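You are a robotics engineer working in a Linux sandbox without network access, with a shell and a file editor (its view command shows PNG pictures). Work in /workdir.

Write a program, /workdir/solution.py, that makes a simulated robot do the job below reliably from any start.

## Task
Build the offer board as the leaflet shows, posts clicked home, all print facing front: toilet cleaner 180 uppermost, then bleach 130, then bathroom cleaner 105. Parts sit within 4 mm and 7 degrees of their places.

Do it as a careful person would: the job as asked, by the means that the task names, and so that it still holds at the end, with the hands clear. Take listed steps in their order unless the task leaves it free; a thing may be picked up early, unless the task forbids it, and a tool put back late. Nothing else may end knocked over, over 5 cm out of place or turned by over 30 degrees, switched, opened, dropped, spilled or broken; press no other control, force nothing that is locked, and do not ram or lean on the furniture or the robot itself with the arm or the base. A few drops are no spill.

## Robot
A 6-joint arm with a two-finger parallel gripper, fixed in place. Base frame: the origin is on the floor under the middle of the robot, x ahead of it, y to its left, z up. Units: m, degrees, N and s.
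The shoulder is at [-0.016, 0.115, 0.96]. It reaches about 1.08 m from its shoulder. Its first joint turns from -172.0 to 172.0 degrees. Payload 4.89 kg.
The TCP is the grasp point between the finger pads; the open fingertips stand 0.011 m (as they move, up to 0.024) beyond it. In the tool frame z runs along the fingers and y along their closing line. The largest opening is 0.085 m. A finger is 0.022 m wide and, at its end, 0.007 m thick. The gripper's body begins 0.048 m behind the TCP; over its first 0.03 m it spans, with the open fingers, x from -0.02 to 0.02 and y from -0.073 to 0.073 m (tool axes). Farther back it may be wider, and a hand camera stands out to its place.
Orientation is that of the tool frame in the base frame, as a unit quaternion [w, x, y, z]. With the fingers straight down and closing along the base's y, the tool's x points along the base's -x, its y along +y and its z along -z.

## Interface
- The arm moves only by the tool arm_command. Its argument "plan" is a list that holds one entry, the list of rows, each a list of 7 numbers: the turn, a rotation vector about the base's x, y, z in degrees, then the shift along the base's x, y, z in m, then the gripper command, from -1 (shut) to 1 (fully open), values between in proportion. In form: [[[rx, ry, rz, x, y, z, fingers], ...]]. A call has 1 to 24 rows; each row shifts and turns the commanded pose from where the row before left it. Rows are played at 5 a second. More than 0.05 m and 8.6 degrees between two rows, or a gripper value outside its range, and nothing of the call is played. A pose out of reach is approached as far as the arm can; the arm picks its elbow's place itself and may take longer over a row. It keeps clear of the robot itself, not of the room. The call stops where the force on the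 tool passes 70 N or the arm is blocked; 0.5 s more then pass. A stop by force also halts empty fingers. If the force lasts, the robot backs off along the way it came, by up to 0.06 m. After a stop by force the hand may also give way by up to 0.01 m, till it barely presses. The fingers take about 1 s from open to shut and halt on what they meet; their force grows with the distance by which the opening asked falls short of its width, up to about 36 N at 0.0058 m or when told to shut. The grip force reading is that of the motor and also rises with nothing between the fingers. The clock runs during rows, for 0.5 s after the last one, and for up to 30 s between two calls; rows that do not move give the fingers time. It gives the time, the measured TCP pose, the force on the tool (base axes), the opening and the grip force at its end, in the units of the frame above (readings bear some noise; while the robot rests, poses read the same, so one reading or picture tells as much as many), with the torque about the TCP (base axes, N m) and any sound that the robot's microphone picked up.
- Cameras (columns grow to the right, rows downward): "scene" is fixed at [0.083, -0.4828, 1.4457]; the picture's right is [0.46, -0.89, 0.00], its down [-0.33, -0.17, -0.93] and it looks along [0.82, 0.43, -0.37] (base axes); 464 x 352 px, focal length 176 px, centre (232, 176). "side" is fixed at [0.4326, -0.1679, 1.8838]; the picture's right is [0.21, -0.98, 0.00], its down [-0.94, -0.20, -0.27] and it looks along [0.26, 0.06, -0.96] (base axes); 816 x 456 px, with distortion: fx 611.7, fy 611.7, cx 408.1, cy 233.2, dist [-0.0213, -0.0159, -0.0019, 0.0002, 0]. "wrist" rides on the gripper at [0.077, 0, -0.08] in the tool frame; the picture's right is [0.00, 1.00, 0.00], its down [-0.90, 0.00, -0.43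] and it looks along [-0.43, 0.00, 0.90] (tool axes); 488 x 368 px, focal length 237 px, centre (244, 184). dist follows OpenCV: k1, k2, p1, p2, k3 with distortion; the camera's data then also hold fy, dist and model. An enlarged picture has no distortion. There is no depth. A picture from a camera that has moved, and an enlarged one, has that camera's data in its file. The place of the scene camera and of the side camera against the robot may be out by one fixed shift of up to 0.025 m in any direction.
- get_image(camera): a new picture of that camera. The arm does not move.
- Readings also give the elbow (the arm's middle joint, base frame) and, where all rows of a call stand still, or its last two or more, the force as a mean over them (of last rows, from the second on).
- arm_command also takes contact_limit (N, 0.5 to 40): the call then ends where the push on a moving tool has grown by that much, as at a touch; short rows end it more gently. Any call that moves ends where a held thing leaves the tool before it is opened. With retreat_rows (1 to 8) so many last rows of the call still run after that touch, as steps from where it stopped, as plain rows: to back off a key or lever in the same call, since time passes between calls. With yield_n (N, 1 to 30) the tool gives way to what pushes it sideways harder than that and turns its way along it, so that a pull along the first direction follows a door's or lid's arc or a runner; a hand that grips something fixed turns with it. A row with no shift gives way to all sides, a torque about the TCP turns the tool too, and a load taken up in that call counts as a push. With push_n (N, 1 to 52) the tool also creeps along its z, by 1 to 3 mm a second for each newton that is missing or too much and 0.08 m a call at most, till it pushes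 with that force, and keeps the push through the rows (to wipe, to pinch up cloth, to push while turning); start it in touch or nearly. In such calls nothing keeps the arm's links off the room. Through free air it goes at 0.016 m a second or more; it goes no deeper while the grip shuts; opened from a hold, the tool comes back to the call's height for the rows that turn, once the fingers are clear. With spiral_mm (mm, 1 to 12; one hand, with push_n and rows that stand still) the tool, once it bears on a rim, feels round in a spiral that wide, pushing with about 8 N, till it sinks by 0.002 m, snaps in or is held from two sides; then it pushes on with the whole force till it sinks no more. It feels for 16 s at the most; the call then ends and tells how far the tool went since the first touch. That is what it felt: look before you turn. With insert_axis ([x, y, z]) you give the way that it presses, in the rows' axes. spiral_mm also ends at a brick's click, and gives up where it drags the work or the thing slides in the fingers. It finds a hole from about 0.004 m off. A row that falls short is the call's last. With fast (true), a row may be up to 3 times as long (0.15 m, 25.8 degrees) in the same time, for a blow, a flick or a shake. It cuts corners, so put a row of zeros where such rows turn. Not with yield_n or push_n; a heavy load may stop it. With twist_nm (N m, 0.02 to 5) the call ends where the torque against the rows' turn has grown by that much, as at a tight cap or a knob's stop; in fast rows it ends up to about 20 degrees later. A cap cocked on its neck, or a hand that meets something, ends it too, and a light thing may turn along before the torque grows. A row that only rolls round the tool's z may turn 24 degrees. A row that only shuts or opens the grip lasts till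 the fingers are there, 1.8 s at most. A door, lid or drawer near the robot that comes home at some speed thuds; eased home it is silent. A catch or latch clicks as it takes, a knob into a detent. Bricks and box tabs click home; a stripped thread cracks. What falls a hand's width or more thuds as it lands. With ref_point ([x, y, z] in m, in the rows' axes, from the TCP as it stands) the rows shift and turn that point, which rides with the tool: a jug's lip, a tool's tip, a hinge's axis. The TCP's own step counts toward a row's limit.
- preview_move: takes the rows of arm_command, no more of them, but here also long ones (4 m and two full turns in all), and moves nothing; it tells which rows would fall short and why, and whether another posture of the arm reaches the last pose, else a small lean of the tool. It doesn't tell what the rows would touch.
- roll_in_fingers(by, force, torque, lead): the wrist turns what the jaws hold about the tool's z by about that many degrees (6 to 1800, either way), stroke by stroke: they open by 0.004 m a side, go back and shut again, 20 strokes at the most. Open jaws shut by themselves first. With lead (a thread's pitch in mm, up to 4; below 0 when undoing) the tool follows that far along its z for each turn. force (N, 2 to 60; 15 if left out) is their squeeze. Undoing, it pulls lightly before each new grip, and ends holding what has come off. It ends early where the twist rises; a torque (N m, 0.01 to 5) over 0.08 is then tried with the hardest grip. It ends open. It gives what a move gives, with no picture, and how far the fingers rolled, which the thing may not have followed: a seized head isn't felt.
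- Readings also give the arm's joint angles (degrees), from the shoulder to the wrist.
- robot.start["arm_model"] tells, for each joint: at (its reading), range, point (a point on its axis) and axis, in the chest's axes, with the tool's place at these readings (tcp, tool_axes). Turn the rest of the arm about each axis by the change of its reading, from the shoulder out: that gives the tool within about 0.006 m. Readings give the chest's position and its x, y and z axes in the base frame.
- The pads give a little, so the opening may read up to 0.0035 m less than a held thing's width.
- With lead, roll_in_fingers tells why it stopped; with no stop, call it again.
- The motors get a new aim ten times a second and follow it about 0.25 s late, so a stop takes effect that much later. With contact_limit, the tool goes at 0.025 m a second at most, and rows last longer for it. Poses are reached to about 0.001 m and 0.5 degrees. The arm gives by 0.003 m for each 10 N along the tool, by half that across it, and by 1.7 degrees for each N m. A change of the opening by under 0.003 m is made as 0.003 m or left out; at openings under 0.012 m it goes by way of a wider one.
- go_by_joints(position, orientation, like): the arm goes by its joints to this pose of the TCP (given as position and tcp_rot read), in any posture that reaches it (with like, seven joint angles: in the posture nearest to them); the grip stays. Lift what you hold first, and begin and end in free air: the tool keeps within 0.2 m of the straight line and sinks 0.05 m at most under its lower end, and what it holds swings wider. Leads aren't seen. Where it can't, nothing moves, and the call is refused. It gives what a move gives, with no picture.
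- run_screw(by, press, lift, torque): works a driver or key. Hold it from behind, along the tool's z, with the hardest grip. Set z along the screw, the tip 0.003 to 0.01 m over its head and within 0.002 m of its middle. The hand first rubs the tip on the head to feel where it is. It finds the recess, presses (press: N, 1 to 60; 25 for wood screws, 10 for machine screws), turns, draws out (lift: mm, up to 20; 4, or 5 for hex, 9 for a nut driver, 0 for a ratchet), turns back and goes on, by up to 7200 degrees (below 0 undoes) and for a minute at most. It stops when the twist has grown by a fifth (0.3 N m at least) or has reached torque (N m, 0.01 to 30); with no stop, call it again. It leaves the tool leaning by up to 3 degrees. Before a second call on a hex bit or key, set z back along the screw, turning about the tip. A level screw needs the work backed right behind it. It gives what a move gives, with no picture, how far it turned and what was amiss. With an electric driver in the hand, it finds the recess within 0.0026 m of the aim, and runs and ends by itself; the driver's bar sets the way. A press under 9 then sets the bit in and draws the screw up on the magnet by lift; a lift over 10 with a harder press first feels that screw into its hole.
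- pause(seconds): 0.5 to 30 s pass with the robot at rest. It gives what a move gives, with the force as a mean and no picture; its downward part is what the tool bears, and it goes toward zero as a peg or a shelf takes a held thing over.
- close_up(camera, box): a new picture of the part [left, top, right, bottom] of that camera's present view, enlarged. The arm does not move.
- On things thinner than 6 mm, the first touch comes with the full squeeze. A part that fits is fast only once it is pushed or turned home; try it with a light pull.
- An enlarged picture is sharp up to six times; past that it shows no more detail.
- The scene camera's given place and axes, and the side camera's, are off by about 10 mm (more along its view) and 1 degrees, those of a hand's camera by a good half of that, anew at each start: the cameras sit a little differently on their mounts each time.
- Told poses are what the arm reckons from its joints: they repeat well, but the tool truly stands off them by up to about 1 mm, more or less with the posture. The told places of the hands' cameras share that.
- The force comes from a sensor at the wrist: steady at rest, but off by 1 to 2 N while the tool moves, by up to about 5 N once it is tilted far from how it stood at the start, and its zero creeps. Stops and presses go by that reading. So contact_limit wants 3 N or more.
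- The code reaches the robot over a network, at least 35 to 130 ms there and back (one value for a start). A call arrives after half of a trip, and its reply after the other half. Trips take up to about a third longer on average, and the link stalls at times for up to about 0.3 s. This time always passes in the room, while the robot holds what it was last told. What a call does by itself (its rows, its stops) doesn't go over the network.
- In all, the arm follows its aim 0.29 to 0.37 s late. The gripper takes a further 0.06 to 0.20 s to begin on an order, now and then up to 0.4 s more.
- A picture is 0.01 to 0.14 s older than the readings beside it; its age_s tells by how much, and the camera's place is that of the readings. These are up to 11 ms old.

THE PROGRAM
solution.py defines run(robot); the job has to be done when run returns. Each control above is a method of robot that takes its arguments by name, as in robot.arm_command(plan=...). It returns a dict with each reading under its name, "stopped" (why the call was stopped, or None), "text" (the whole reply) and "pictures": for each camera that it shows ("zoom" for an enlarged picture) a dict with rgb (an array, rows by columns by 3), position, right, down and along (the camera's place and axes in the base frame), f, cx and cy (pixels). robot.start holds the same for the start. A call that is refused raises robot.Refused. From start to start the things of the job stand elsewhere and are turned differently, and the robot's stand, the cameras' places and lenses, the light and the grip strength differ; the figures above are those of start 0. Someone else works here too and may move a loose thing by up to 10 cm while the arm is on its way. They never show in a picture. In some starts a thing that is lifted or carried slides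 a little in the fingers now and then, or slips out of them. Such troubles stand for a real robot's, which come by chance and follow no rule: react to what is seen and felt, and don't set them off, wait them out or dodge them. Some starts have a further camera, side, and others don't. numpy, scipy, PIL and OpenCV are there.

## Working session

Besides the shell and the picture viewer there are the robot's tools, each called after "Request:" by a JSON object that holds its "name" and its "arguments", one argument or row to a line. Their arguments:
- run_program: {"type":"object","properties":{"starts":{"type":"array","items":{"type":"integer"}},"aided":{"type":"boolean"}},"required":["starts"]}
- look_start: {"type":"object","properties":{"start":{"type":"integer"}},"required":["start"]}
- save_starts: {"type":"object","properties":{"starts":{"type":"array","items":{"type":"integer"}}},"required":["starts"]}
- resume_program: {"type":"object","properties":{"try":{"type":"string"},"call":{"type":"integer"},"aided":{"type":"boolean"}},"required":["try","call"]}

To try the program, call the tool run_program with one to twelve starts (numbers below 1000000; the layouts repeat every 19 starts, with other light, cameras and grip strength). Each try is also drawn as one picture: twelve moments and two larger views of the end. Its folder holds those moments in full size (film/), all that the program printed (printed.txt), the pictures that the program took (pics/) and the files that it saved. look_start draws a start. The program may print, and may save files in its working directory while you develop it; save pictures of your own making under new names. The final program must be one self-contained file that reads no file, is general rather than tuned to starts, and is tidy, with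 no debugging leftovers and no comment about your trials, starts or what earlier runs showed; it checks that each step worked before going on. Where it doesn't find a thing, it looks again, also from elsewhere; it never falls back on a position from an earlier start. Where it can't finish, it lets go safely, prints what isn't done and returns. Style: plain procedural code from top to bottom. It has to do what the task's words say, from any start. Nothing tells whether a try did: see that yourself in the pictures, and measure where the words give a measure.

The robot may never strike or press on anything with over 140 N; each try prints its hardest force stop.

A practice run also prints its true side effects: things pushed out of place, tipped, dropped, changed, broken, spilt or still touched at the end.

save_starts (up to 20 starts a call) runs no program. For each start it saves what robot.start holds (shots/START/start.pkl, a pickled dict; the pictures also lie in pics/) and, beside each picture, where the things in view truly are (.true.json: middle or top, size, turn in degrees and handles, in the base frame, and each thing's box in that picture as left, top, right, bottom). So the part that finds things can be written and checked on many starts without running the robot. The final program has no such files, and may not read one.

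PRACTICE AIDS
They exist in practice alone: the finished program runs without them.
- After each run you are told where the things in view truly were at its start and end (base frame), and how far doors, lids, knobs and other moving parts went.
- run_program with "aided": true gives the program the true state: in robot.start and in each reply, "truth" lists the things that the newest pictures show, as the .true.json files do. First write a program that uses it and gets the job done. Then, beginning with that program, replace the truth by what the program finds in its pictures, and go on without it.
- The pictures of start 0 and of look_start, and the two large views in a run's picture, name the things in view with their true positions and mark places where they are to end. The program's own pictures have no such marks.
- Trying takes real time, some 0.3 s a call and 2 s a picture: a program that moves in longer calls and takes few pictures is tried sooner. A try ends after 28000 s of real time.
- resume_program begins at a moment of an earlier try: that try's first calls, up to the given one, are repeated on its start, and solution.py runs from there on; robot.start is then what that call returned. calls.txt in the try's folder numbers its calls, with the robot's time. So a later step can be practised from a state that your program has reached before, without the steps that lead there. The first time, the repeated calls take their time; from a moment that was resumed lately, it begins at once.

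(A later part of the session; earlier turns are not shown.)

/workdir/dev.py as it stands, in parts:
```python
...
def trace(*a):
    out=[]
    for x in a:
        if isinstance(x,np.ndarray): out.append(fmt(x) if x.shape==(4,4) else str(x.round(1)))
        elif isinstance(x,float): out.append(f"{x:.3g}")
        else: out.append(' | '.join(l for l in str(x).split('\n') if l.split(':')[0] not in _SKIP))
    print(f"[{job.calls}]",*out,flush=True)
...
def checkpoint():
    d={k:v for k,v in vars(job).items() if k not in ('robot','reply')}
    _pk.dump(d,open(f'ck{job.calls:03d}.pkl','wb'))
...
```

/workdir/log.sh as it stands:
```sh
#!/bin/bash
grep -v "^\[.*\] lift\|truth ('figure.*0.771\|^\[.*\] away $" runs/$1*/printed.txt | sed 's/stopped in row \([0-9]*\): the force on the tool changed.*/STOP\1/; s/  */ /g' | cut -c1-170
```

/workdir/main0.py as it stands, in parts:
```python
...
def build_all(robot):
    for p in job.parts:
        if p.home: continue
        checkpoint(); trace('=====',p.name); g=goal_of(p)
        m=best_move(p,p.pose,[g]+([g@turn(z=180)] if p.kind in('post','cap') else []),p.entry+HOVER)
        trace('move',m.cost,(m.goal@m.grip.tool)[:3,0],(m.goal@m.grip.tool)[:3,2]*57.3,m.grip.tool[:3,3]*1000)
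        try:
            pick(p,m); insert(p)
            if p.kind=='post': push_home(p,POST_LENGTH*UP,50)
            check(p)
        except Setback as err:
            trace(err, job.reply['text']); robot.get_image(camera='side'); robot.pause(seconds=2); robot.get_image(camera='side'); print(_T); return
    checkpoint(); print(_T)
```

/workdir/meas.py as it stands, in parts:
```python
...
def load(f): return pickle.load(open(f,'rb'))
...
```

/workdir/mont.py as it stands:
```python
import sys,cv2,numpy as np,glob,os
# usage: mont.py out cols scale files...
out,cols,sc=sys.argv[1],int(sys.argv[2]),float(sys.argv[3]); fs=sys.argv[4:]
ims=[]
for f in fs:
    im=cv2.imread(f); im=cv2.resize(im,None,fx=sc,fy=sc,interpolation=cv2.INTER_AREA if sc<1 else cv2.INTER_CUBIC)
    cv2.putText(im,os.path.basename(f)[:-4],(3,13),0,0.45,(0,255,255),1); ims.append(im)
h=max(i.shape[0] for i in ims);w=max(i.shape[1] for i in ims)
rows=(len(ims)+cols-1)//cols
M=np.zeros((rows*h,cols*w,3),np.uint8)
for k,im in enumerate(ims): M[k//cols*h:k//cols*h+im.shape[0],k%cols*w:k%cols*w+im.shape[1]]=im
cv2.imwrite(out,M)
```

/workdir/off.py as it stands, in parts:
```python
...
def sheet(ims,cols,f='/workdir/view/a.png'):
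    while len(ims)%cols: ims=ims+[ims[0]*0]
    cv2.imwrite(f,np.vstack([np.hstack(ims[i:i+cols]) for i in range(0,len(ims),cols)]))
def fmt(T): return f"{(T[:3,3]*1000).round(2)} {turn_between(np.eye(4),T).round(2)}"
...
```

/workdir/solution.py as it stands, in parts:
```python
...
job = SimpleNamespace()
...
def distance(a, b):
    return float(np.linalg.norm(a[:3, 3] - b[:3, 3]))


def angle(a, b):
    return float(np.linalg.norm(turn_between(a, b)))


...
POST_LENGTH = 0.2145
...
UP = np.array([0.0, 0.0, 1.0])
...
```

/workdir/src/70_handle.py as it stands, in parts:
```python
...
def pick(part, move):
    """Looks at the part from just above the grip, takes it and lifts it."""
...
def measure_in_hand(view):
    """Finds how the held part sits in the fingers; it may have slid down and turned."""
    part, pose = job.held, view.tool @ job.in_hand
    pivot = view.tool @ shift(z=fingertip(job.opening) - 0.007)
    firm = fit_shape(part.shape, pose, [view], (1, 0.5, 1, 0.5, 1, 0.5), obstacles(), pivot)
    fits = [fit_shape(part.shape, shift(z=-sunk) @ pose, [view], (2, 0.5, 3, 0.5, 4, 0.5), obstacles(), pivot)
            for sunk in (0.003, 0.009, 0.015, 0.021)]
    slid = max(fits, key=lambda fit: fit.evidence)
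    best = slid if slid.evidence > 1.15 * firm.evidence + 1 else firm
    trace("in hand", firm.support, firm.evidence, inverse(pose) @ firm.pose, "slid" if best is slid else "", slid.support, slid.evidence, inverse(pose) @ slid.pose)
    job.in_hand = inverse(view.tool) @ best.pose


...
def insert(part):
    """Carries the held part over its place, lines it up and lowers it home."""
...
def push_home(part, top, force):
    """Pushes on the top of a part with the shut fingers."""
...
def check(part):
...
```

Request:
{"name": "resume_program", "arguments": {
  "try": "016_start0",
  "call": 135
}}

```text
start 0: the program ran to its end; ended at 446 s after 68 calls; force stops 0; side effects: none; picture: runs/017_start0/film.png
truly, at the start (base frame, m): orange offer panel middle [0.672, 0.183, 0.774], turned -90.0 degrees; figure one tile middle [0.645, -0.345, 0.771], turned -90.0 degrees; figure zero tile middle [0.693, -0.403, 0.771], turned -90.0 degrees; figure five tile middle [0.597, -0.461, 0.771], turned -90.0 degrees; blue offer panel middle [0.75, 0.183, 0.774], turned -90.0 degrees; figure one tile middle [0.597, -0.287, 0.771], turned -90.0 degrees; figure three tile middle [0.645, -0.461, 0.771], turned -90.0 degrees; figure zero tile middle [0.693, -0.345, 0.771], turned -90.0 degrees; teal offer panel middle [0.596, 0.237, 0.774], turned -106.0 degrees; figure one tile middle [0.693, -0.461, 0.771], turned -90.0 degrees; figure eight tile middle [0.597, -0.403, 0.771], turned -90.0 degrees; figure zero tile middle [0.645, -0.287, 0.771], turned -90.0 degrees; yellow header panel middle [0.842, 0.183, 0.777], turned -90.0 degrees; post cap middle [0.85, 0.029, 0.757], turned -41.0 degrees; post cap middle [0.733, -0.365, 0.757], turned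 -144.0 degrees; red star middle [0.612, -0.102, 0.788], turned -90.0 degrees
truly, at the end (base frame, m): orange offer panel middle [0.749, -0.103, 0.796], turned -90.0 degrees; figure one tile middle [0.741, -0.104, 0.844], turned -91.0 degrees; figure zero tile middle [0.693, -0.403, 0.771], turned -90.0 degrees; figure five tile middle [0.743, -0.173, 0.794], turned -90.0 degrees; blue offer panel middle [0.748, -0.102, 0.846], turned -90.0 degrees; figure one tile middle [0.739, -0.105, 0.794], turned -90.0 degrees; figure three tile middle [0.645, -0.461, 0.771], turned -90.0 degrees; figure zero tile middle [0.693, -0.345, 0.771], turned -90.0 degrees; teal offer panel middle [0.596, 0.237, 0.774], turned -106.0 degrees; figure one tile middle [0.693, -0.461, 0.771], turned -90.0 degrees; figure eight tile middle [0.597, -0.403, 0.771], turned -90.0 degrees; figure zero tile middle [0.743, -0.139, 0.794], turned -90.0 degrees; yellow header panel middle [0.842, 0.183, 0.777], turned -90.0 degrees; post cap middle [0.85, 0.029, 0.757], turned -41.0 degrees; post cap middle [0.733, -0.365, 0.757], turned -144.0 degrees; red star middle [0.612, -0.102, 0.788], turned -90.0 degrees
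2]
[149] settle [-0.   0.1  0. ] [ 0.2  0.1 -0.2]
[150] down [0.3 0.3 6.3][-0.2 -0.1  0.2] [-0.4 -0.4 -0.1] stopped in row 3: the force on the tool changed by as much as was asked; the commanded pose now lies on the row's line, as far along as the tool got
[151] press -1.3 [-0.   0.9  1.6] 
[152] press -3.3 [0.7 3.1 1.5] 
[153] press -5.3 [2.3 1.9 1.4] 
[154] seated [0.3 1.2 0.9][-0.  -0.2  0.2]
[157] left 0.7 9.93 [ 0.6  0.7 -0.3][-0.1 -2.   0.3]
[157] ===== blue
[157] move 0 [-0. -1.  0.] [  0.   -0.  -57.3] [ 0.  18.  48.9]
[162] before grip 0.542 15.6 [ 0.3 -0.5 -0.2][ 0.1 -0.3  0. ]
[163] at grip [-0.6  0.3 -0.9][-0.1  0.2 -0. ]
[164] gripped 0.004 32.2 [ 0.  -0.5  0.2]
[167] in hand 0.527 12.9 [ 0.3  0.5 -1.2][ 0.9 -0.3  0. ]  0.559 14.7 [ 0.1  1.1 -2.6][ 1.7 -0.   0. ]
[167] parent 0.835 3.21 [ 0.  -0.1 -0. ][-0.  0.  0.]
[168] settle [-0.1  0.5 -0.1] [-0.1 -0.  -0. ]
[170] down [ 0.3 -0.2 -0.1][0.2 0.1 0. ] [0.1 0.2 1. ] stopped in row 16: the force on the tool changed by as much as was asked; the commanded pose now lies on the row's line, as far along as the tool got
[171] press -0.4 [-0.1 -0.7  3.2] 
[172] seated [ 0.3 -0.  -0.3][0.2 0.  0. ]
[175] left 0.561 14.2 [ 0.4  0.  -1.2][ 0.3 -0.6 -0.1]
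[175] ===== tile0
[175] move 0.817 [-0.  -1.   0.2] [  0.  -10.  -56.4] [ 0.   2.9 46.6]
[178] before grip 0.715 11.2 [ 0.4 -0.6 -0.2][-0.1 -0.3 -0.6]
[179] at grip [-0.1 -0.3  0.3][-0.1  0.4  0.2]
[180] gripped 0.0048 32.3 [-1.2  0.9 -0.5]
[185] in hand 0.384 3.05 [ 0.2 -0.4 -0.3][-0.2  0.4  0.1] slid 0.468 5.44 [ 0.3  1.  -1.5][1.  0.2 0.6]
[185] parent 0.442 5 [-0.1 -0.  -0.1][ 0.  -0.2 -0.2]
[186] settle [-0.  -0.5 -0. ] [ 0.  -0.2  0. ]
[187] down [ 1.3 -0.1 -2. ][ 0.1 -0.1  0. ] [-0.5 -0.4  0.3] stopped in row 4: the force on the tool changed by as much as was asked; the commanded pose now lies on the row's line, as far along as the tool got
[188] press 0 [1.  0.5 3. ] 
[189] press -0.2 [-0.8  0.   7.2] 
[190] seated [ 0.5  0.2 -1.6][ 0.2 -0.1  0. ]
[193] left 0.679 11.1 [ 0.7 -0.4 -0.7][-0.2  0.1 -0.2]
[193] ===== tile1
[193] move 1.03 [ 0.   1.  -0.2] [  0.2 -10.  -56.4] [ 0.   2.9 46.6]
[197] before grip 0.783 12.3 [ 0.1  1.6 -0.1][ 0.   0.  -0.3]
[198] at grip [0.1 0.5 0.1][ 0.  -0.1 -0.1]
[199] gripped 0.0048 32.9 [-1.2  0.3 -0.8]
[200] it slipped out of the fingers stopped in row 8: the held thing left the tool; the commanded pose is now the measured one
{'arm_command': 115.8, '#arm_command': 55, 'all': 332, 'close_up': 3.6, '#close_up': 10}
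```

```bash
cd /workdir && ./log.sh 017 | head -22; ls runs/017_start0 runs/017_start0/pics | tr '\n' ' '
```

```text
[135] ===== tile2
[135] move 1.49 [ 0. 0.9 -0.4] [ 0.1 -24.2 -51.9] [ 0. 7.1 49.3]
[139] before grip 0.764 11.6 [ 0.2 2. -0.1][-0. -0. -0.4]
[140] at grip [ 0.4 -0.2 -1. ][-0.1 0. -0.2]
[141] gripped 0.0048 33 [-0. 1.9 -1.6]
[147] in hand 0.526 6.89 [ 0.6 0.6 -0.6][ 0.3 -0.4 0.1] 0.476 5.46 [ 0.6 1.1 -4. ][ 0.7 -0.4 -0.1]
[147] parent 0.637 14.2 [-0.3 0.3 -0.1][ 0. -0.1 -0. ]
[148] settle [-0.3 0.6 -0.8] [ 0.2 0.1 -0.2]
[149] settle [-0. 0.1 0. ] [ 0.2 0.1 -0.2]
[150] down [0.3 0.3 6.3][-0.2 -0.1 0.2] [-0.4 -0.4 -0.1] STOP3
[151] press -1.3 [-0. 0.9 1.6] 
[152] press -3.3 [0.7 3.1 1.5] 
[153] press -5.3 [2.3 1.9 1.4] 
[154] seated [0.3 1.2 0.9][-0. -0.2 0.2]
[157] left 0.7 9.93 [ 0.6 0.7 -0.3][-0.1 -2. 0.3]
[157] ===== blue
[157] move 0 [-0. -1. 0.] [ 0. -0. -57.3] [ 0. 18. 48.9]
[162] before grip 0.542 15.6 [ 0.3 -0.5 -0.2][ 0.1 -0.3 0. ]
[163] at grip [-0.6 0.3 -0.9][-0.1 0.2 -0. ]
[164] gripped 0.004 32.2 [ 0. -0.5 0.2]
[167] in hand 0.527 12.9 [ 0.3 0.5 -1.2][ 0.9 -0.3 0. ] 0.559 14.7 [ 0.1 1.1 -2.6][ 1.7 -0. 0. ]
[167] parent 0.835 3.21 [ 0. -0.1 -0. ][-0. 0. 0.]
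runs/017_start0: calls.txt ck135.pkl ck157.pkl ck175.pkl ck193.pkl film film.png fit139_001.jpg fit147_002.jpg fit147_003.jpg fit147_004.jpg fit147_005.jpg fit147_006.jpg fit147_007.jpg fit157_008.jpg fit162_009.jpg fit167_010.jpg fit167_011.jpg fit167_012.jpg fit167_013.jpg fit167_014.jpg fit167_015.jpg fit175_016.jpg fit178_017.jpg fit185_018.jpg fit185_019.jpg fit185_020.jpg fit185_021.jpg fit185_022.jpg fit185_023.jpg fit193_024.jpg fit197_025.jpg pics printed.txt solution.py  runs/017_start0/pics: 169_zoom.json 169_zoom.png 173_zoom.json 173_zoom.png 182_zoom.json 182_zoom.png 193_zoom.json 193_zoom.png 199_zoom.json 199_zoom.png 205_zoom.json 205_zoom.png 214_zoom.json 214_zoom.png 217_zoom.json 217_zoom.png 225_zoom.json 225_zoom.png 233_zoom.json 233_zoom.png 238_zoom.json 238_zoom.png 242_side.json 242_side.png 244_side.json 244_side.png 
```

View /workdir/runs/017_start0/film.png

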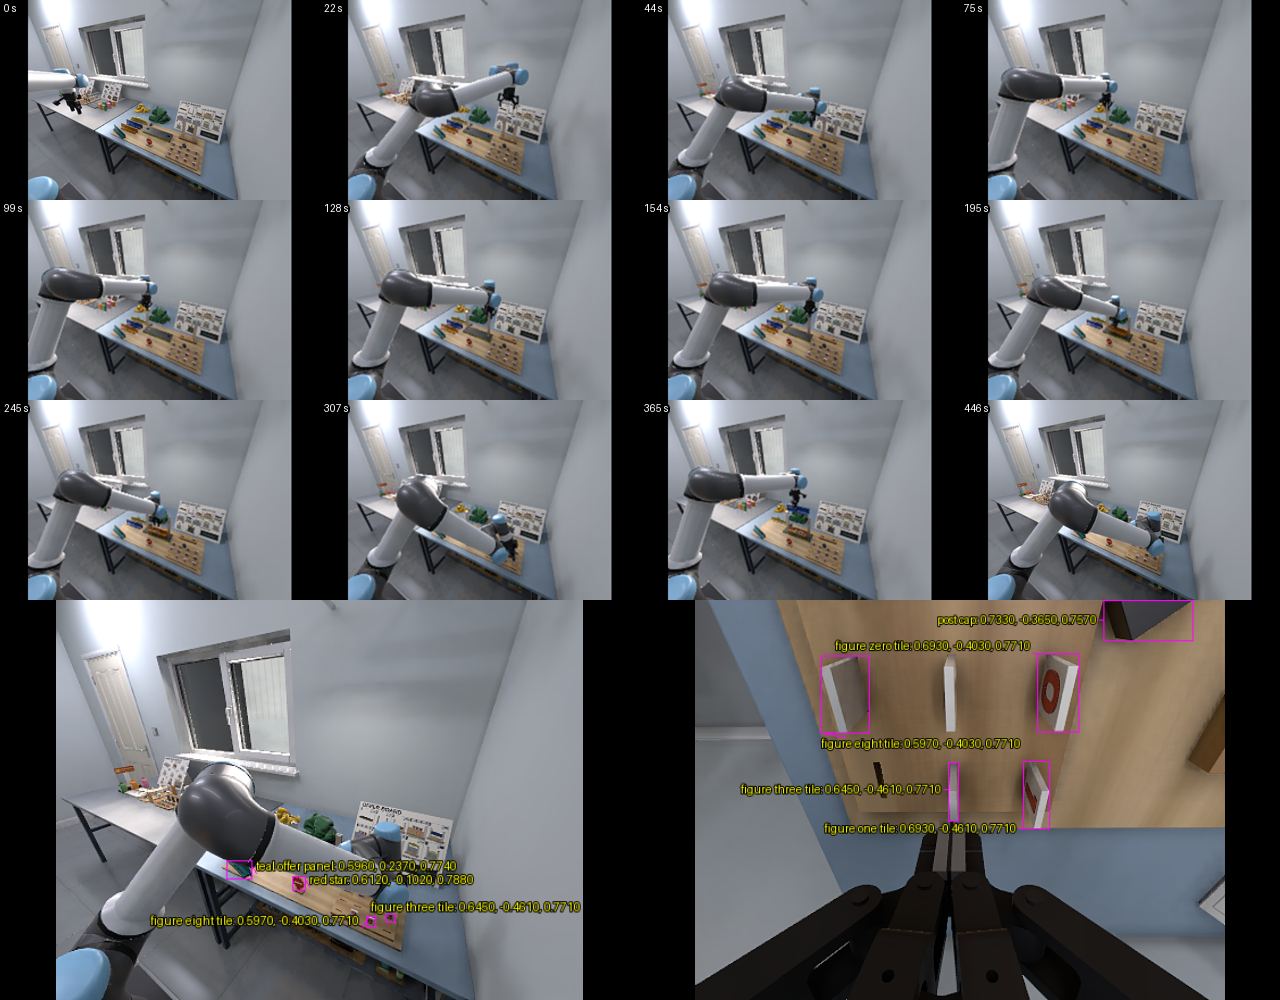

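```bash
cd /workdir && python3 - <<'E'
s=open('main0.py').read()
i=s.index("        try:\n            pick(p,m)")
s=s[:i]+'''        for attempt in range(3):
            was=p.pose
            try:
                pick(p,m); insert(p)
                if p.kind=='post': push_home(p,POST_LENGTH*UP,50)
                check(p); break
            except Setback as err:
                trace(err, job.reply['text']); robot.get_image(camera='side')
                if p.pose is None: p.pose=was; continue
                print(_T); return
    checkpoint(); print(_T)
'''
open('main0.py','w').write(s)
s=open('src/70_handle.py').read()
s=s.replace("    best = slid if slid.evidence > 1.15 * firm.evidence + 1 else firm\n","    moved = distance(slid.pose, pose) > 0.003 or angle(slid.pose, pose) > 3\n    best = slid if moved and slid.evidence > 1.15 * firm.evidence + 1 else firm\n")
open('src/70_handle.py','w').write(s)
E
sed -i "s#RESUME='[^']*'#RESUME='017_start0/ck193.pkl'#" dev.py; cat src/*.py dev.py main0.py > solution.py; sed -n '190,196p' runs/017_start0/calls.txt
```

```text
190 417.7 s arm_command
191 419.1 s arm_command
192 422.4 s arm_command
193 422.5 s close_up
194 428.6 s arm_command
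195 434.2 s arm_command
196 436.1 s arm_command
```

Request:
{"name": "resume_program", "arguments": {
  "try": "017_start0",
  "call": 193
}}

```text
start 0: the program ran to its end; ended at 544 s after 53 calls; force stops 0; side effects: none; picture: runs/018_start0/film.png
truly, at the start (base frame, m): orange offer panel middle [0.672, 0.183, 0.774], turned -90.0 degrees; figure one tile middle [0.645, -0.345, 0.771], turned -90.0 degrees; figure zero tile middle [0.693, -0.403, 0.771], turned -90.0 degrees; figure five tile middle [0.597, -0.461, 0.771], turned -90.0 degrees; blue offer panel middle [0.75, 0.183, 0.774], turned -90.0 degrees; figure one tile middle [0.597, -0.287, 0.771], turned -90.0 degrees; figure three tile middle [0.645, -0.461, 0.771], turned -90.0 degrees; figure zero tile middle [0.693, -0.345, 0.771], turned -90.0 degrees; teal offer panel middle [0.596, 0.237, 0.774], turned -106.0 degrees; figure one tile middle [0.693, -0.461, 0.771], turned -90.0 degrees; figure eight tile middle [0.597, -0.403, 0.771], turned -90.0 degrees; figure zero tile middle [0.645, -0.287, 0.771], turned -90.0 degrees; yellow header panel middle [0.842, 0.183, 0.777], turned -90.0 degrees; post cap middle [0.85, 0.029, 0.757], turned -41.0 degrees; post cap middle [0.733, -0.365, 0.757], turned -144.0 degrees; red star middle [0.612, -0.102, 0.788], turned -90.0 degrees
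truly, at the end (base frame, m): orange offer panel middle [0.749, -0.103, 0.796], turned -90.0 degrees; figure one tile middle [0.743, -0.105, 0.844], turned -90.0 degrees; figure zero tile middle [0.693, -0.403, 0.771], turned -90.0 degrees; figure five tile middle [0.739, -0.173, 0.794], turned -90.0 degrees; blue offer panel middle [0.748, -0.103, 0.846], turned -90.0 degrees; figure one tile middle [0.739, -0.105, 0.794], turned -90.0 degrees; figure three tile middle [0.739, -0.139, 0.844], turned -90.0 degrees; figure zero tile middle [0.741, -0.173, 0.844], turned -89.0 degrees; teal offer panel middle [0.663, 0.222, 0.764], turned -98.0 degrees; figure one tile middle [0.693, -0.461, 0.771], turned -90.0 degrees; figure eight tile middle [0.597, -0.403, 0.771], turned -90.0 degrees; figure zero tile middle [0.739, -0.139, 0.794], turned -90.0 degrees; yellow header panel middle [0.842, 0.183, 0.777], turned -90.0 degrees; post cap middle [0.85, 0.029, 0.757], turned -41.0 degrees; post cap middle [0.733, -0.365, 0.757], turned -144.0 degrees; red star middle [0.612, -0.102, 0.788], turned -90.0 degrees
[193] ===== tile1
[193] move 1.03 [ 0.   1.  -0.2] [  0.2 -10.  -56.4] [ 0.   2.9 46.6]
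[197] before grip 0.752 11.4 [ 0.1  1.3 -0.1][ 0.1  0.1 -0.3]
[198] at grip [ 0.7 -0.1  0. ][-0.  -0.2 -0.1]
[199] gripped 0.0048 33.1 [ 0.2  0.6 -0.8]
[205] in hand 0.553 7.21 [ 0.3  0.1 -0.5][ 0.   0.1 -0.2]  0.575 7.86 [ 0.2 -1.1 -1.3][-0.4  0.1 -0.2]
[205] parent 0.522 8.23 [-0.2 -0.4  0. ][-0.  0.  0.]
[206] settle [-0.2 -0.   0. ] [ 0.1 -0.2  0.3]
[207] down [ 1.4  0.5 -0.8][-0.   0.1 -0.3] [0.2 0.1 0.6] stopped in row 4: the force on the tool changed by as much as was asked; the commanded pose now lies on the row's line, as far along as the tool got
[208] press 0 [1.5 0.4 3.9] 
[209] seated [ 1.   0.4 -0.7][-0.1  0.2 -0.3]
[212] left 0.784 12 [ 1.8  0.1 -0.8][-0.  -6.6  0.1]
[212] ===== tile2
[212] move 1.5 [ 0.   0.9 -0.4] [  0.1 -24.2 -51.9] [ 0.   7.1 45.3]
[214] before grip 0.744 11.1 [ 0.   2.2 -0.2][ 0.  -0.  -0.6]
[215] at grip [ 0.1  0.9 -0.5][0.  0.1 0.1]
[216] gripped 0.0048 33 [-1.9  2.  -2. ]
[221] in hand 0.441 4.08 [ 0.5  0.3 -0.6][ 0.3 -0.3 -0.1]  0.444 4.12 [ 0.5 -0.  -0.8][ 0.3 -0.3 -0.1]
[221] parent 0.41 4.52 [ 0.2  0.5 -0.2][ 0.1 -0.1  0.1]
[222] settle [ 0.5 -0.3 -0.2] [ 0.1  0.2 -0.3]
[223] settle [-0.5  0.  -0.2] [ 0.1  0.2 -0.3]
[224] settle [0.1 0.3 0.2] [ 0.1  0.2 -0.3]
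[225] down [-0.1  0.   6.1][ 0.  -0.2  0.4] [0.8 0.9 0.5] stopped in row 4: the force on the tool changed by as much as was asked; the commanded pose now lies on the row's line, as far along as the tool got
[226] press -0.2 [0.8 0.7 3. ] 
[227] press -1.4 [2.7 2.  4.8] 
[228] press -5.9 [1.5 2.4 1. ] 
[229] seated [0.3 0.9 0.1][-0.   0.1  0.4]
[232] left 0.772 12.1 [ 0.2  0.5 -0.3][-0.1  0.6  0.2]
[232] ===== teal
[232] move 0 [-0. -1.  0.] [  0.   -0.  -57.3] [ 0.  18.  48.9]
[236] before grip 0.474 12.2 [ 0.4 -0.1 -0.1][ 0.  -0.3  0.4]
[237] at grip [-0.3 -0.3 -0.7][-0.1 -0.1  0.2]
[238] gripped 0.004 32.3 [-0.2 -0.9 -0.5]
[240] it slipped out of the fingers heard: thud | stopped in row 12: the held thing left the tool; the commanded pose is now the measured one
[242] before grip 0.104 -13.8 [-1.8 -0.8  0.1][ 0.  0. -0.]
[243] at grip [ 0.  -0.7  0.3][ 0.1  0.1 -0. ]
[244] gripped 0 28.8 [-0.  -0.6  0.2]
[244] the fingers did not close on it as expected 
{'arm_command': 107.2, '#arm_command': 43, 'all': 246, 'close_up': 3.5, '#close_up': 8}
```

```bash
cd /workdir && sed -i "s#RESUME='[^']*'#RESUME='018_start0/ck232.pkl'#" dev.py; cat src/*.py dev.py main0.py > solution.py; python3 mont.py view/a.png 2 1 runs/018_start0/pics/*side.png; ls runs/018_start0/pics/*side.png
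```

```text
runs/018_start0/pics/288_side.png
runs/018_start0/pics/293_side.png
```

View /workdir/view/a.png

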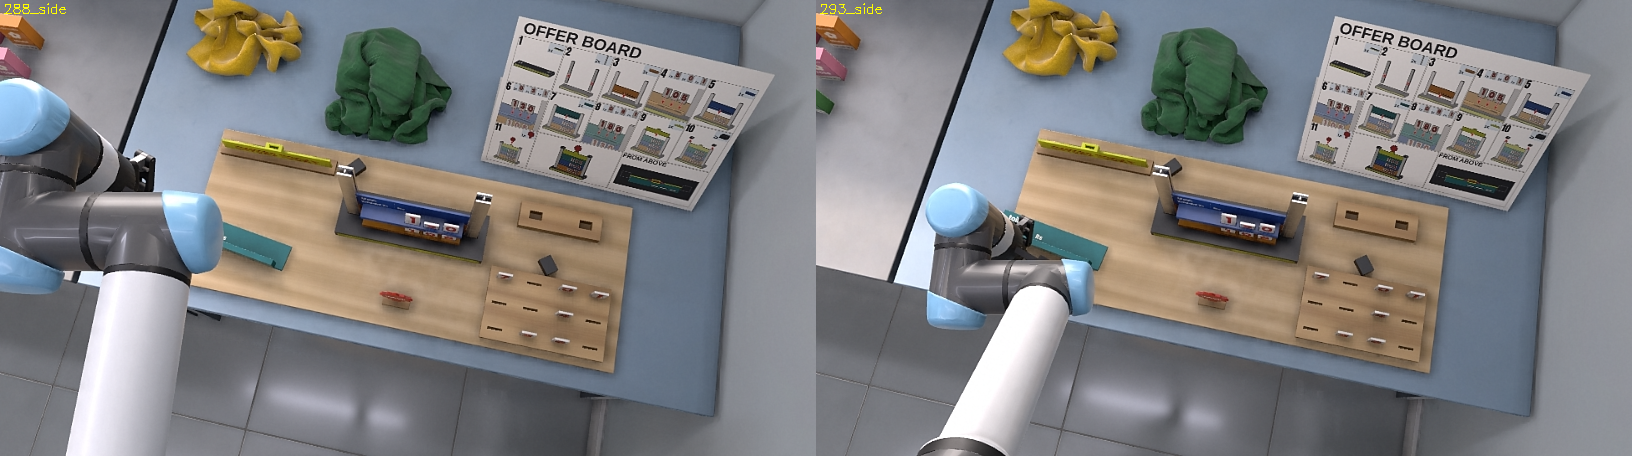

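Request:
{"name": "resume_program", "arguments": {
  "try": "018_start0",
  "call": 232
}}

```text
start 0: the program ran to its end; ended at 683 s after 78 calls; force stops 0; side effects: none; picture: runs/019_start0/film.png
truly, at the start (base frame, m): orange offer panel middle [0.672, 0.183, 0.774], turned -90.0 degrees; figure one tile middle [0.645, -0.345, 0.771], turned -90.0 degrees; figure zero tile middle [0.693, -0.403, 0.771], turned -90.0 degrees; figure five tile middle [0.597, -0.461, 0.771], turned -90.0 degrees; blue offer panel middle [0.75, 0.183, 0.774], turned -90.0 degrees; figure one tile middle [0.597, -0.287, 0.771], turned -90.0 degrees; figure three tile middle [0.645, -0.461, 0.771], turned -90.0 degrees; figure zero tile middle [0.693, -0.345, 0.771], turned -90.0 degrees; teal offer panel middle [0.596, 0.237, 0.774], turned -106.0 degrees; figure one tile middle [0.693, -0.461, 0.771], turned -90.0 degrees; figure eight tile middle [0.597, -0.403, 0.771], turned -90.0 degrees; figure zero tile middle [0.645, -0.287, 0.771], turned -90.0 degrees; yellow header panel middle [0.842, 0.183, 0.777], turned -90.0 degrees; post cap middle [0.85, 0.029, 0.757], turned -41.0 degrees; post cap middle [0.733, -0.365, 0.757], turned -144.0 degrees; red star middle [0.612, -0.102, 0.788], turned -90.0 degrees
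truly, at the end (base frame, m): orange offer panel middle [0.749, -0.103, 0.796], turned -90.0 degrees; figure one tile middle [0.743, -0.104, 0.844], turned -90.0 degrees; figure zero tile middle [0.673, -0.437, 0.761], turned -2.0 degrees; figure five tile middle [0.739, -0.173, 0.794], turned -90.0 degrees; blue offer panel middle [0.749, -0.103, 0.846], turned -90.0 degrees; figure one tile middle [0.739, -0.105, 0.794], turned -90.0 degrees; figure three tile middle [0.74, -0.139, 0.844], turned -90.0 degrees; figure zero tile middle [0.741, -0.173, 0.844], turned -90.0 degrees; teal offer panel middle [0.748, -0.103, 0.896], turned -90.0 degrees; figure one tile middle [0.74, -0.105, 0.894], turned -90.0 degrees; figure eight tile middle [0.741, -0.139, 0.894], turned -89.0 degrees; figure zero tile middle [0.739, -0.139, 0.794], turned -90.0 degrees; yellow header panel middle [0.842, 0.183, 0.777], turned -90.0 degrees; post cap middle [0.85, 0.029, 0.757], turned -41.0 degrees; post cap middle [0.733, -0.365, 0.757], turned -144.0 degrees; red star middle [0.612, -0.102, 0.788], turned -90.0 degrees
6.9]
[255] before grip 0.779 12.3 [ 0.4  0.9 -0.1][ 0.  -0.1 -0.2]
[256] at grip [-0.1  0.3 -0.1][ 0.4  0.  -0. ]
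[257] gripped 0.0048 33.1 [-1.4 -0.8 -0.1]
[262] in hand 0.573 9.1 [ 0.  -0.2  1.2][-1.1  0.4 -0.6]  0.535 7.73 [-0.1 -1.7 -2.3][-0.3  0.3 -0.6]
[262] parent 0.513 8.74 [-0.3  0.6 -0.2][ 0.1 -0.  -0.1]
[263] settle [ 0.1  0.6 -0.5] [ 0.2 -0.3 -0.3]
[264] settle [ 0.6 -0.2 -0.1] [ 0.2 -0.3 -0.3]
[265] settle [-0.9  0.1  0.6] [ 0.2 -0.3 -0.3]
[266] settle [ 0.3 -0.2  0. ] [ 0.2 -0.3 -0.3]
[267] down [-0.5  0.1  7.6][-0.2  0.3  0.3] [ 0.4  0.2 -0.4] stopped in row 3: the force on the tool changed by as much as was asked; the commanded pose now lies on the row's line, as far along as the tool got
[268] press -1.4 [ 1.1 -0.3  0.5] 
[269] press -3.5 [ 1.3 -0.4 -0. ] 
[270] press -5.7 [0.2 0.1 0.5] 
[271] seated [0.3 0.3 1.9][-0.2  0.2  0.4]
[274] left 0.762 13.6 [0.9 0.7 0.2][0.1 0.1 0.7]
[274] ===== tile1
[274] move 0.652 [-0. -1. -0.] [  0.1   0.1 -57.3] [ 0.   0.  46.9]
[278] before grip 0.787 12.8 [ 0.3 -0.9 -0.2][-0.1  0.  -0.7]
[279] at grip [ 0.6 -0.4  0.7][-0.1 -0.  -0.1]
[280] gripped 0.0048 33.1 [-1.5 -0.4  0.1]
[285] in hand 0.418 4.02 [ 0.3 -0.3 -0.7][-0.5  0.2  0.4] slid 0.626 9.75 [ 1.1  2.  -2.5][ 0.7 -0.3 -1. ]
[285] parent 0.468 4.87 [ 0.3 -0.7 -0.1][-0. -0.  0.]
[286] settle [-0.3 -0.5 -0.3] [-0.1  0.1 -0.3]
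[287] settle [0.6 0.1 0.6] [-0.1  0.1 -0.3]
[288] settle [-0.2 -0.5 -0.2] [-0.1  0.1 -0.3]
[289] down [0.5 0.2 3.8][ 0.1 -0.1  0.3] [ 0.4 -0.6 -1.2] stopped in row 4: the force on the tool changed by as much as was asked; the commanded pose now lies on the row's line, as far along as the tool got
[290] press -1.1 [2.4 0.1 0.7] 
[291] press -3.3 [ 1.6  0.2 -0.6] 
[292] press -4.9 [2.5 1.2 0.5] 
[293] seated [ 0.7  0.3 -1.2][-0.1  0.   0.2]
[296] left 0.601 8.77 [ 0.8 -1.1 -0.7][-0.  -0.1  0.3]
[296] ===== tile2
[296] move 0.735 [-0.  -1.   0.1] [  0.1  -4.9 -57.1] [ 0.   1.5 46.8]
[299] before grip 0.71 10.7 [ 0.1 -1.  -0.1][-0.1 -0.1 -0.7]
[300] at grip [-0.4  0.8 -0.4][-0.1 -0.1 -0. ]
[301] gripped 0.0048 32.9 [0.1 0.6 0. ]
[304] it slipped out of the fingers stopped in row 5: the held thing left the tool; the commanded pose is now the measured one
[306] before grip 0.292 -0.217 [0.  0.7 0. ][-0.  -0.2  0. ]
[307] at grip [-0.5 -0.4 -0. ][-0.   0.1  0.2]
[308] gripped 0 29 [ 0.  -0.3 -0.7]
[308] the fingers did not close on it as expected 
{'arm_command': 166.0, '#arm_command': 65, 'all': 256, 'close_up': 4.5, '#close_up': 11}
```

```bash
cd /workdir && sed -i "s#RESUME='[^']*'#RESUME='019_start0/ck296.pkl'#" dev.py; python3 - <<'E'
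s=open('main0.py').read()
s=s.replace("        if p.home: continue\n","        if p.home or p.kind=='tile': continue\n")
open('main0.py','w').write(s)
E
cat src/*.py dev.py main0.py > solution.py; ./log.sh 019 | head -14
```

```text
[232] ===== teal
[232] move 0 [-0. -1. 0.] [ 0. -0. -57.3] [ 0. 18. 48.9]
[236] before grip 0.538 16.6 [ 0.7 -0.4 -0. ][-0. -0.4 0.2]
[237] at grip [-1.1 -0.3 -0.8][-0.2 0.1 0.2]
[238] gripped 0.004 31.9 [-0.1 -0.6 0.2]
[242] in hand 0.531 13.1 [ 0.2 0.9 -1.4][ 1.1 -0.3 0.1] 0.557 14.6 [ 0.1 1.4 -2.5][ 1.8 -0.1 0. ]
[242] parent 0.821 3.12 [-0.1 -0. -0. ][-0. 0. 0.]
[243] settle [-0.1 0.3 0.8] [ 0.3 -0. -0.2]
[245] down [ 0.8 -0.7 0.8][-0.3 0. 0.2] [ 0. 0.1 -1.2] STOP3
[246] press -0.8 [-0.1 -0.4 2.2] 
[247] press -2.1 [ 0.2 -0.9 4.1] 
[248] seated [ 0.1 -0.2 -0.8][0.2 0.1 0.1]
[251] left 0.565 14.1 [ 0.2 -0.3 -1. ][ 0.2 -0.6 0. ]
[251] ===== tile0
```

Request:
{"name": "resume_program", "arguments": {
  "try": "019_start0",
  "call": 296,
  "aided": true
}}

```text
start 0: the program ran to its end; ended at 784 s after 61 calls; force stops 0; side effects: none; picture: runs/020_start0/film.png
truly, at the start (base frame, m): orange offer panel middle [0.672, 0.183, 0.774], turned -90.0 degrees; figure one tile middle [0.645, -0.345, 0.771], turned -90.0 degrees; figure zero tile middle [0.693, -0.403, 0.771], turned -90.0 degrees; figure five tile middle [0.597, -0.461, 0.771], turned -90.0 degrees; blue offer panel middle [0.75, 0.183, 0.774], turned -90.0 degrees; figure one tile middle [0.597, -0.287, 0.771], turned -90.0 degrees; figure three tile middle [0.645, -0.461, 0.771], turned -90.0 degrees; figure zero tile middle [0.693, -0.345, 0.771], turned -90.0 degrees; teal offer panel middle [0.596, 0.237, 0.774], turned -106.0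 degrees; figure one tile middle [0.693, -0.461, 0.771], turned -90.0 degrees; figure eight tile middle [0.597, -0.403, 0.771], turned -90.0 degrees; figure zero tile middle [0.645, -0.287, 0.771], turned -90.0 degrees; yellow header panel middle [0.842, 0.183, 0.777], turned -90.0 degrees; post cap middle [0.85, 0.029, 0.757], turned -41.0 degrees; post cap middle [0.733, -0.365, 0.757], turned -144.0 degrees; red star middle [0.612, -0.102, 0.788], turned -90.0 degrees
truly, at the end (base frame, m): orange offer panel middle [0.749, -0.103, 0.796], turned -90.0 degrees; figure one tile middle [0.743, -0.104, 0.844], turned -90.0 degrees; figure zero tile middle [0.693, -0.403, 0.771], turned -90.0 degrees; blue offer panel middle [0.749, -0.103, 0.846], turned -90.0 degrees; figure zero tile middle [0.741, -0.173, 0.844], turned -90.0 degrees; teal offer panel middle [0.749, -0.103, 0.896], turned -90.0 degrees; figure one tile middle [0.741, -0.105, 0.894], turned -90.0 degrees; figure eight tile middle [0.741, -0.139, 0.894], turned -89.0 degrees; yellow header panel middle [0.762, -0.103, 0.948], turned -90.0 degrees; post cap middle [0.85, 0.029, 0.757], turned -41.0 degrees; post cap middle [0.762, -0.213, 0.97], turned -90.0 degrees; red star middle [0.76, -0.103, 1.0], turned -89.0 degrees; sign post middle [0.762, 0.009, 0.864], turned -90.0 degrees; sign post middle [0.762, -0.213, 0.864], turned -89.0 degrees; sign foot middle [0.757, -0.102, 0.76], turned -90.0 degrees; sign work board middle [0.722, -0.102, 0.753], turned -90.0 degrees
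0.5  0.5][ 0.2 -0.1  0.2]
[302] gripped 0.004 31.6 [-0.8 -0.7  0.1]
[307] in hand 0.675 14 [-0.2 -0.1 -0.8][-0.4  0.3 -0.1]  0.673 14 [-0.3 -0.1 -1.1][-0.3  0.3 -0.2]
[307] parent 0.774 6.26 [ 0.3 -0.3 -0. ][ 0.  0. -0.]
[308] settle [ 0.  -0.4  0.1] [ 0.2 -0.  -0.2]
[309] down [-0.   0.3 -0.8][-0.   0.   0.2] [ 0.8 -0.   2. ] stopped in row 15: the force on the tool changed by as much as was asked; the commanded pose now lies on the row's line, as far along as the tool got
[310] press -0.1 [0.4 0.  5.1] 
[311] seated [ 0.1  0.4 -0.8][-0.   0.   0.2]
[314] left 0.661 14.6 [0.1 0.2 0. ][ 0.1 -0.3  0.1]
[314] ===== cap
[314] move 0.84 [-1. -0. -0.] [  0.   -0.  -57.3] [ 0.   0.  33.1]
[316] before grip 0.537 5.76 [-0.6 -0.2 -0.5][-0.   0.   0.1]
[317] at grip [ 0.1  0.1 -0.4][-0.2 -0.1  0.1]
[318] gripped 0.032 35.9 [-0.  -0.8 -0.1]
[322] in hand 0.595 10.1 [ 0.9 -0.2 -2.5][ 0.   0.  -0.2]  0.613 10.6 [ 1.1 -0.2 -2.7][-0.   0.  -0.2]
[322] parent 0.668 7.72 [0.4 0.3 0.2][-0.  0.  0.]
[323] settle [-0.3  0.1 -0.3] [-0.4  0.1 -0.2]
[324] down [ 0.5 -0.3 -2.6][ 0.3 -0.2  0.2] [-0.2 -0.4  3.4] 
[325] seated [ 0.5 -0.2 -2.6][ 0.4 -0.1  0.2]
[326] press 0 [-0.2  0.1  2.8] 
[327] press -0.1 [-0.4  0.3  5.2] 
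[328] press -0.1 [-0.7  0.5  9.1] 
[329] press -0.1 [-1.1  0.8 12.8] 
[330] press -0.1 [-1.4  1.  16.6] 
[331] press -0.1 [-1.8  1.3 20.4] 
[335] left 0.763 16.6 [-0.2 -0.2 -2.1][0.1 0.2 0.3]
[335] ===== star
[335] move 0 [-0.  1. -0.] [  0.   -0.  -57.3] [ 0.   0.  70.9]
[338] before grip 0.685 31.9 [-0.5  0.9 -0.5][-0.1  0.4 -0.2]
[339] at grip [-0.7 -0.5  0.2][ 0.4 -0.   0.2]
[340] gripped 0.004 31.7 [ 1.2 -0.6 -0.8]
[343] in hand 0.546 16.3 [-0.5 -0.8 -0.7][ 0.1  0.7 -0.4]  0.549 16.6 [-0.5 -0.9 -1.1][ 0.2  0.7 -0.5]
[343] parent 0.617 11.2 [-0.1  0.2  0. ][ 0.  -0.1  0.3]
[344] settle [0.8 0.  0.1] [ 0.1 -0.  -0.2]
[345] settle [-0.4 -0.3 -0.2] [ 0.1 -0.  -0.2]
[346] down [ 0.2  0.2 -0.4][-0.1  0.   0.2] [-0.4  0.1  1.3] stopped in row 6: the force on the tool changed by as much as was asked; the commanded pose now lies on the row's line, as far along as the tool got
[347] press -0.1 [-0.3  0.   4.2] 
[348] seated [ 0.3  0.3 -0.4][-0.1  0.   0.2]
[349] press -0.1 [-0.  0.  3.] 
[350] press -0.3 [-0.1  0.   6.8] 
[351] press -0.4 [ 0.   0.8 10.3] 
[352] press -0.6 [-0.5  0.6 14.1] 
[353] press -0.7 [-0.2  1.4 17.7] 
[357] left 0.597 26.3 [-0.4  0.1 -1.1][ 0.4 -1.7  0.4]
{'arm_command': 146.9, '#arm_command': 52, 'all': 311, 'close_up': 3.7, '#close_up': 9}
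```

```bash
cd /workdir && ls runs/020_start0/pics | head -30; grep -h -o '"name": "sign[^}]*}' -r shots/*/pics/*.true.json runs/020_start0/pics/* | sort | uniq | head; python3 - <<'E'
exec(open('/workdir/off.py').read())
vars(job).update(pickle.load(open('runs/020_start0/ck357.pkl','rb')))
print(fmt(job.base.pose))
E
python3 mont.py view/a.png 3 0.6 runs/020_start0/fit307_002.jpg runs/020_start0/fit314*.jpg runs/020_start0/fit316*.jpg runs/020_start0/fit322_010.jpg runs/020_start0/fit335*.jpg runs/020_start0/fit357*.jpg
```

```text
349_zoom.json
349_zoom.png
354_zoom.json
354_zoom.png
361_zoom.json
361_zoom.png
368_zoom.json
368_zoom.png
371_zoom.json
371_zoom.png
377_zoom.json
377_zoom.png
390_zoom.json
390_zoom.png
394_zoom.json
394_zoom.png
399_zoom.json
399_zoom.png
413_zoom.json
413_zoom.png
[ 761.9  -102.89  770.81] [-0.02 -0.05  0.  ]
```

View /workdir/view/a.png

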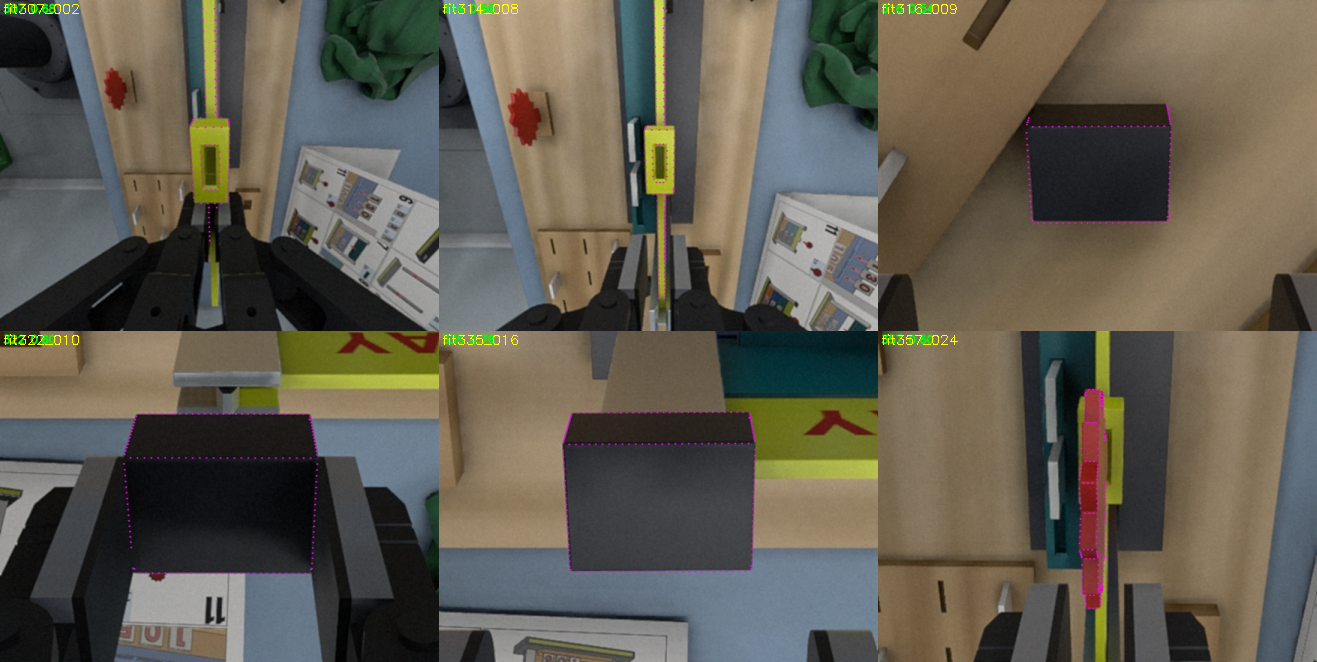

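View /workdir/runs/020_start0/film.png

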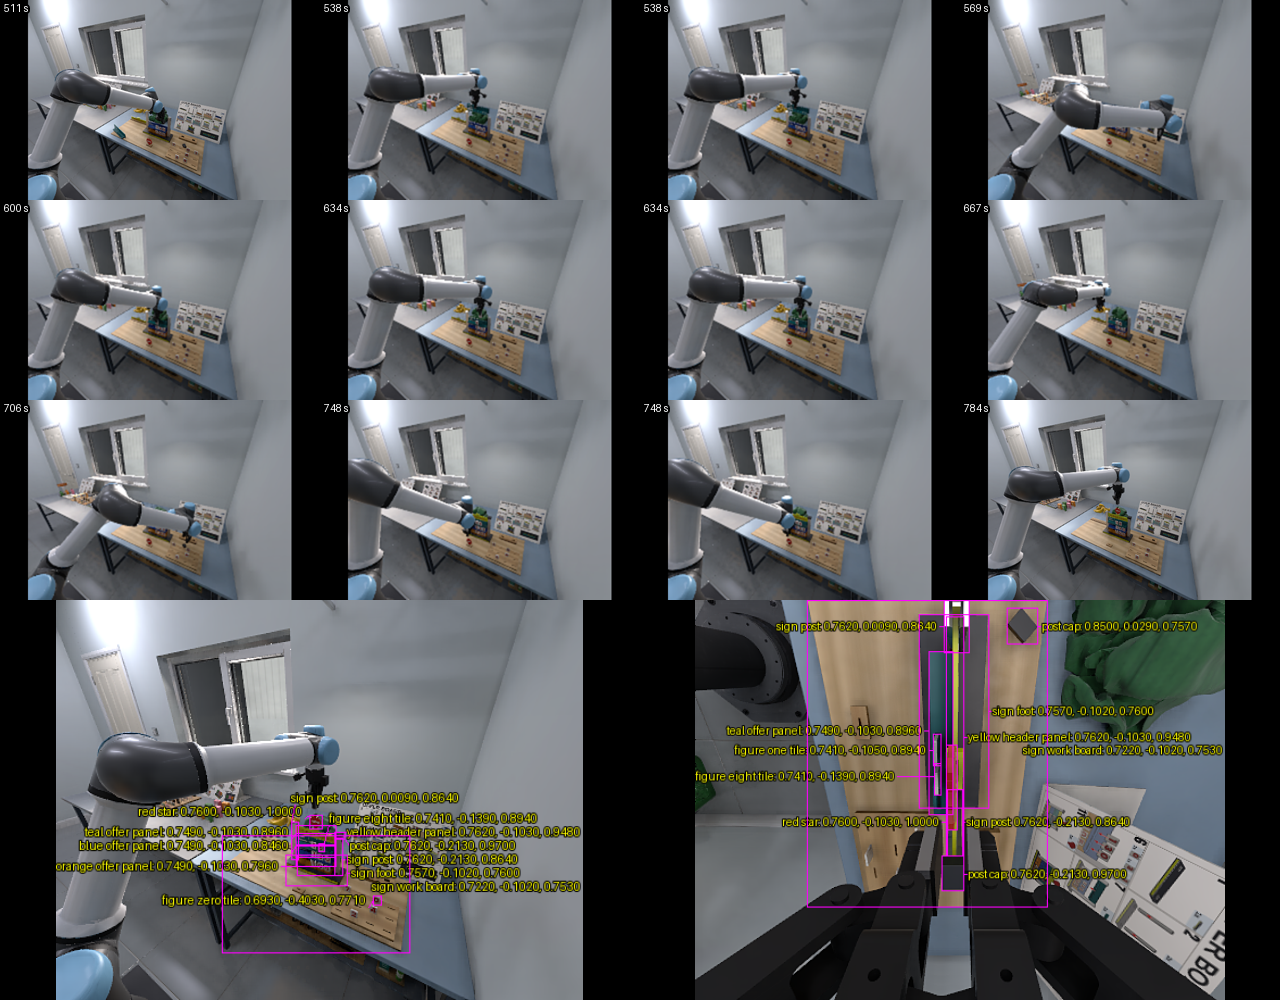

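```bash
cd /workdir && python3 - <<'E'
exec(open('/workdir/off.py').read())
ims=[]
for s in (19,23,27,28,30,31,34,35):
    d=pickle.load(open(f'/workdir/runs/008_start{s}/data.pkl','rb'))
    if s==19: print({k:(v.tool[:3,3].round(2),int(v.f)) for k,v in d['V'].items()})
    print(s,d['B'][:3,3])
    k=list(d['V'])[0]
    ims.append(d['V'][k].rgb[:,:,::-1])
sheet(ims,4)
E
```

```text
{'over': (array([0.42, 0.  , 1.25]), 237), 'cal0': (array([ 0.63, -0.1 ,  1.02]), 503), 'cal1': (array([ 0.76, -0.09,  1.05]), 406), 'cal2': (array([ 0.8 , -0.1 ,  1.05]), 542), 'cal3': (array([ 0.76, -0.12,  1.05]), 408), 's0': (array([0.71, 0.18, 1.14]), 432), 's1': (array([ 0.71, -0.1 ,  1.14]), 431), 's2': (array([ 0.71, -0.38,  1.14]), 432), 's3': (array([ 0.51, -0.38,  1.09]), 502), 's4': (array([ 0.51, -0.1 ,  1.09]), 500), 's5': (array([0.51, 0.18, 1.09]), 500)}
19 [ 0.762 -0.102  0.769]
23 [ 0.812 -0.002  0.769]
27 [ 0.612 -0.102  0.769]
28 [ 0.762 -0.152  0.769]
30 [ 0.662 -0.002  0.769]
31 [ 0.762 -0.052  0.769]
34 [ 0.662 -0.102  0.769]
35 [0.812 0.048 0.769]
```

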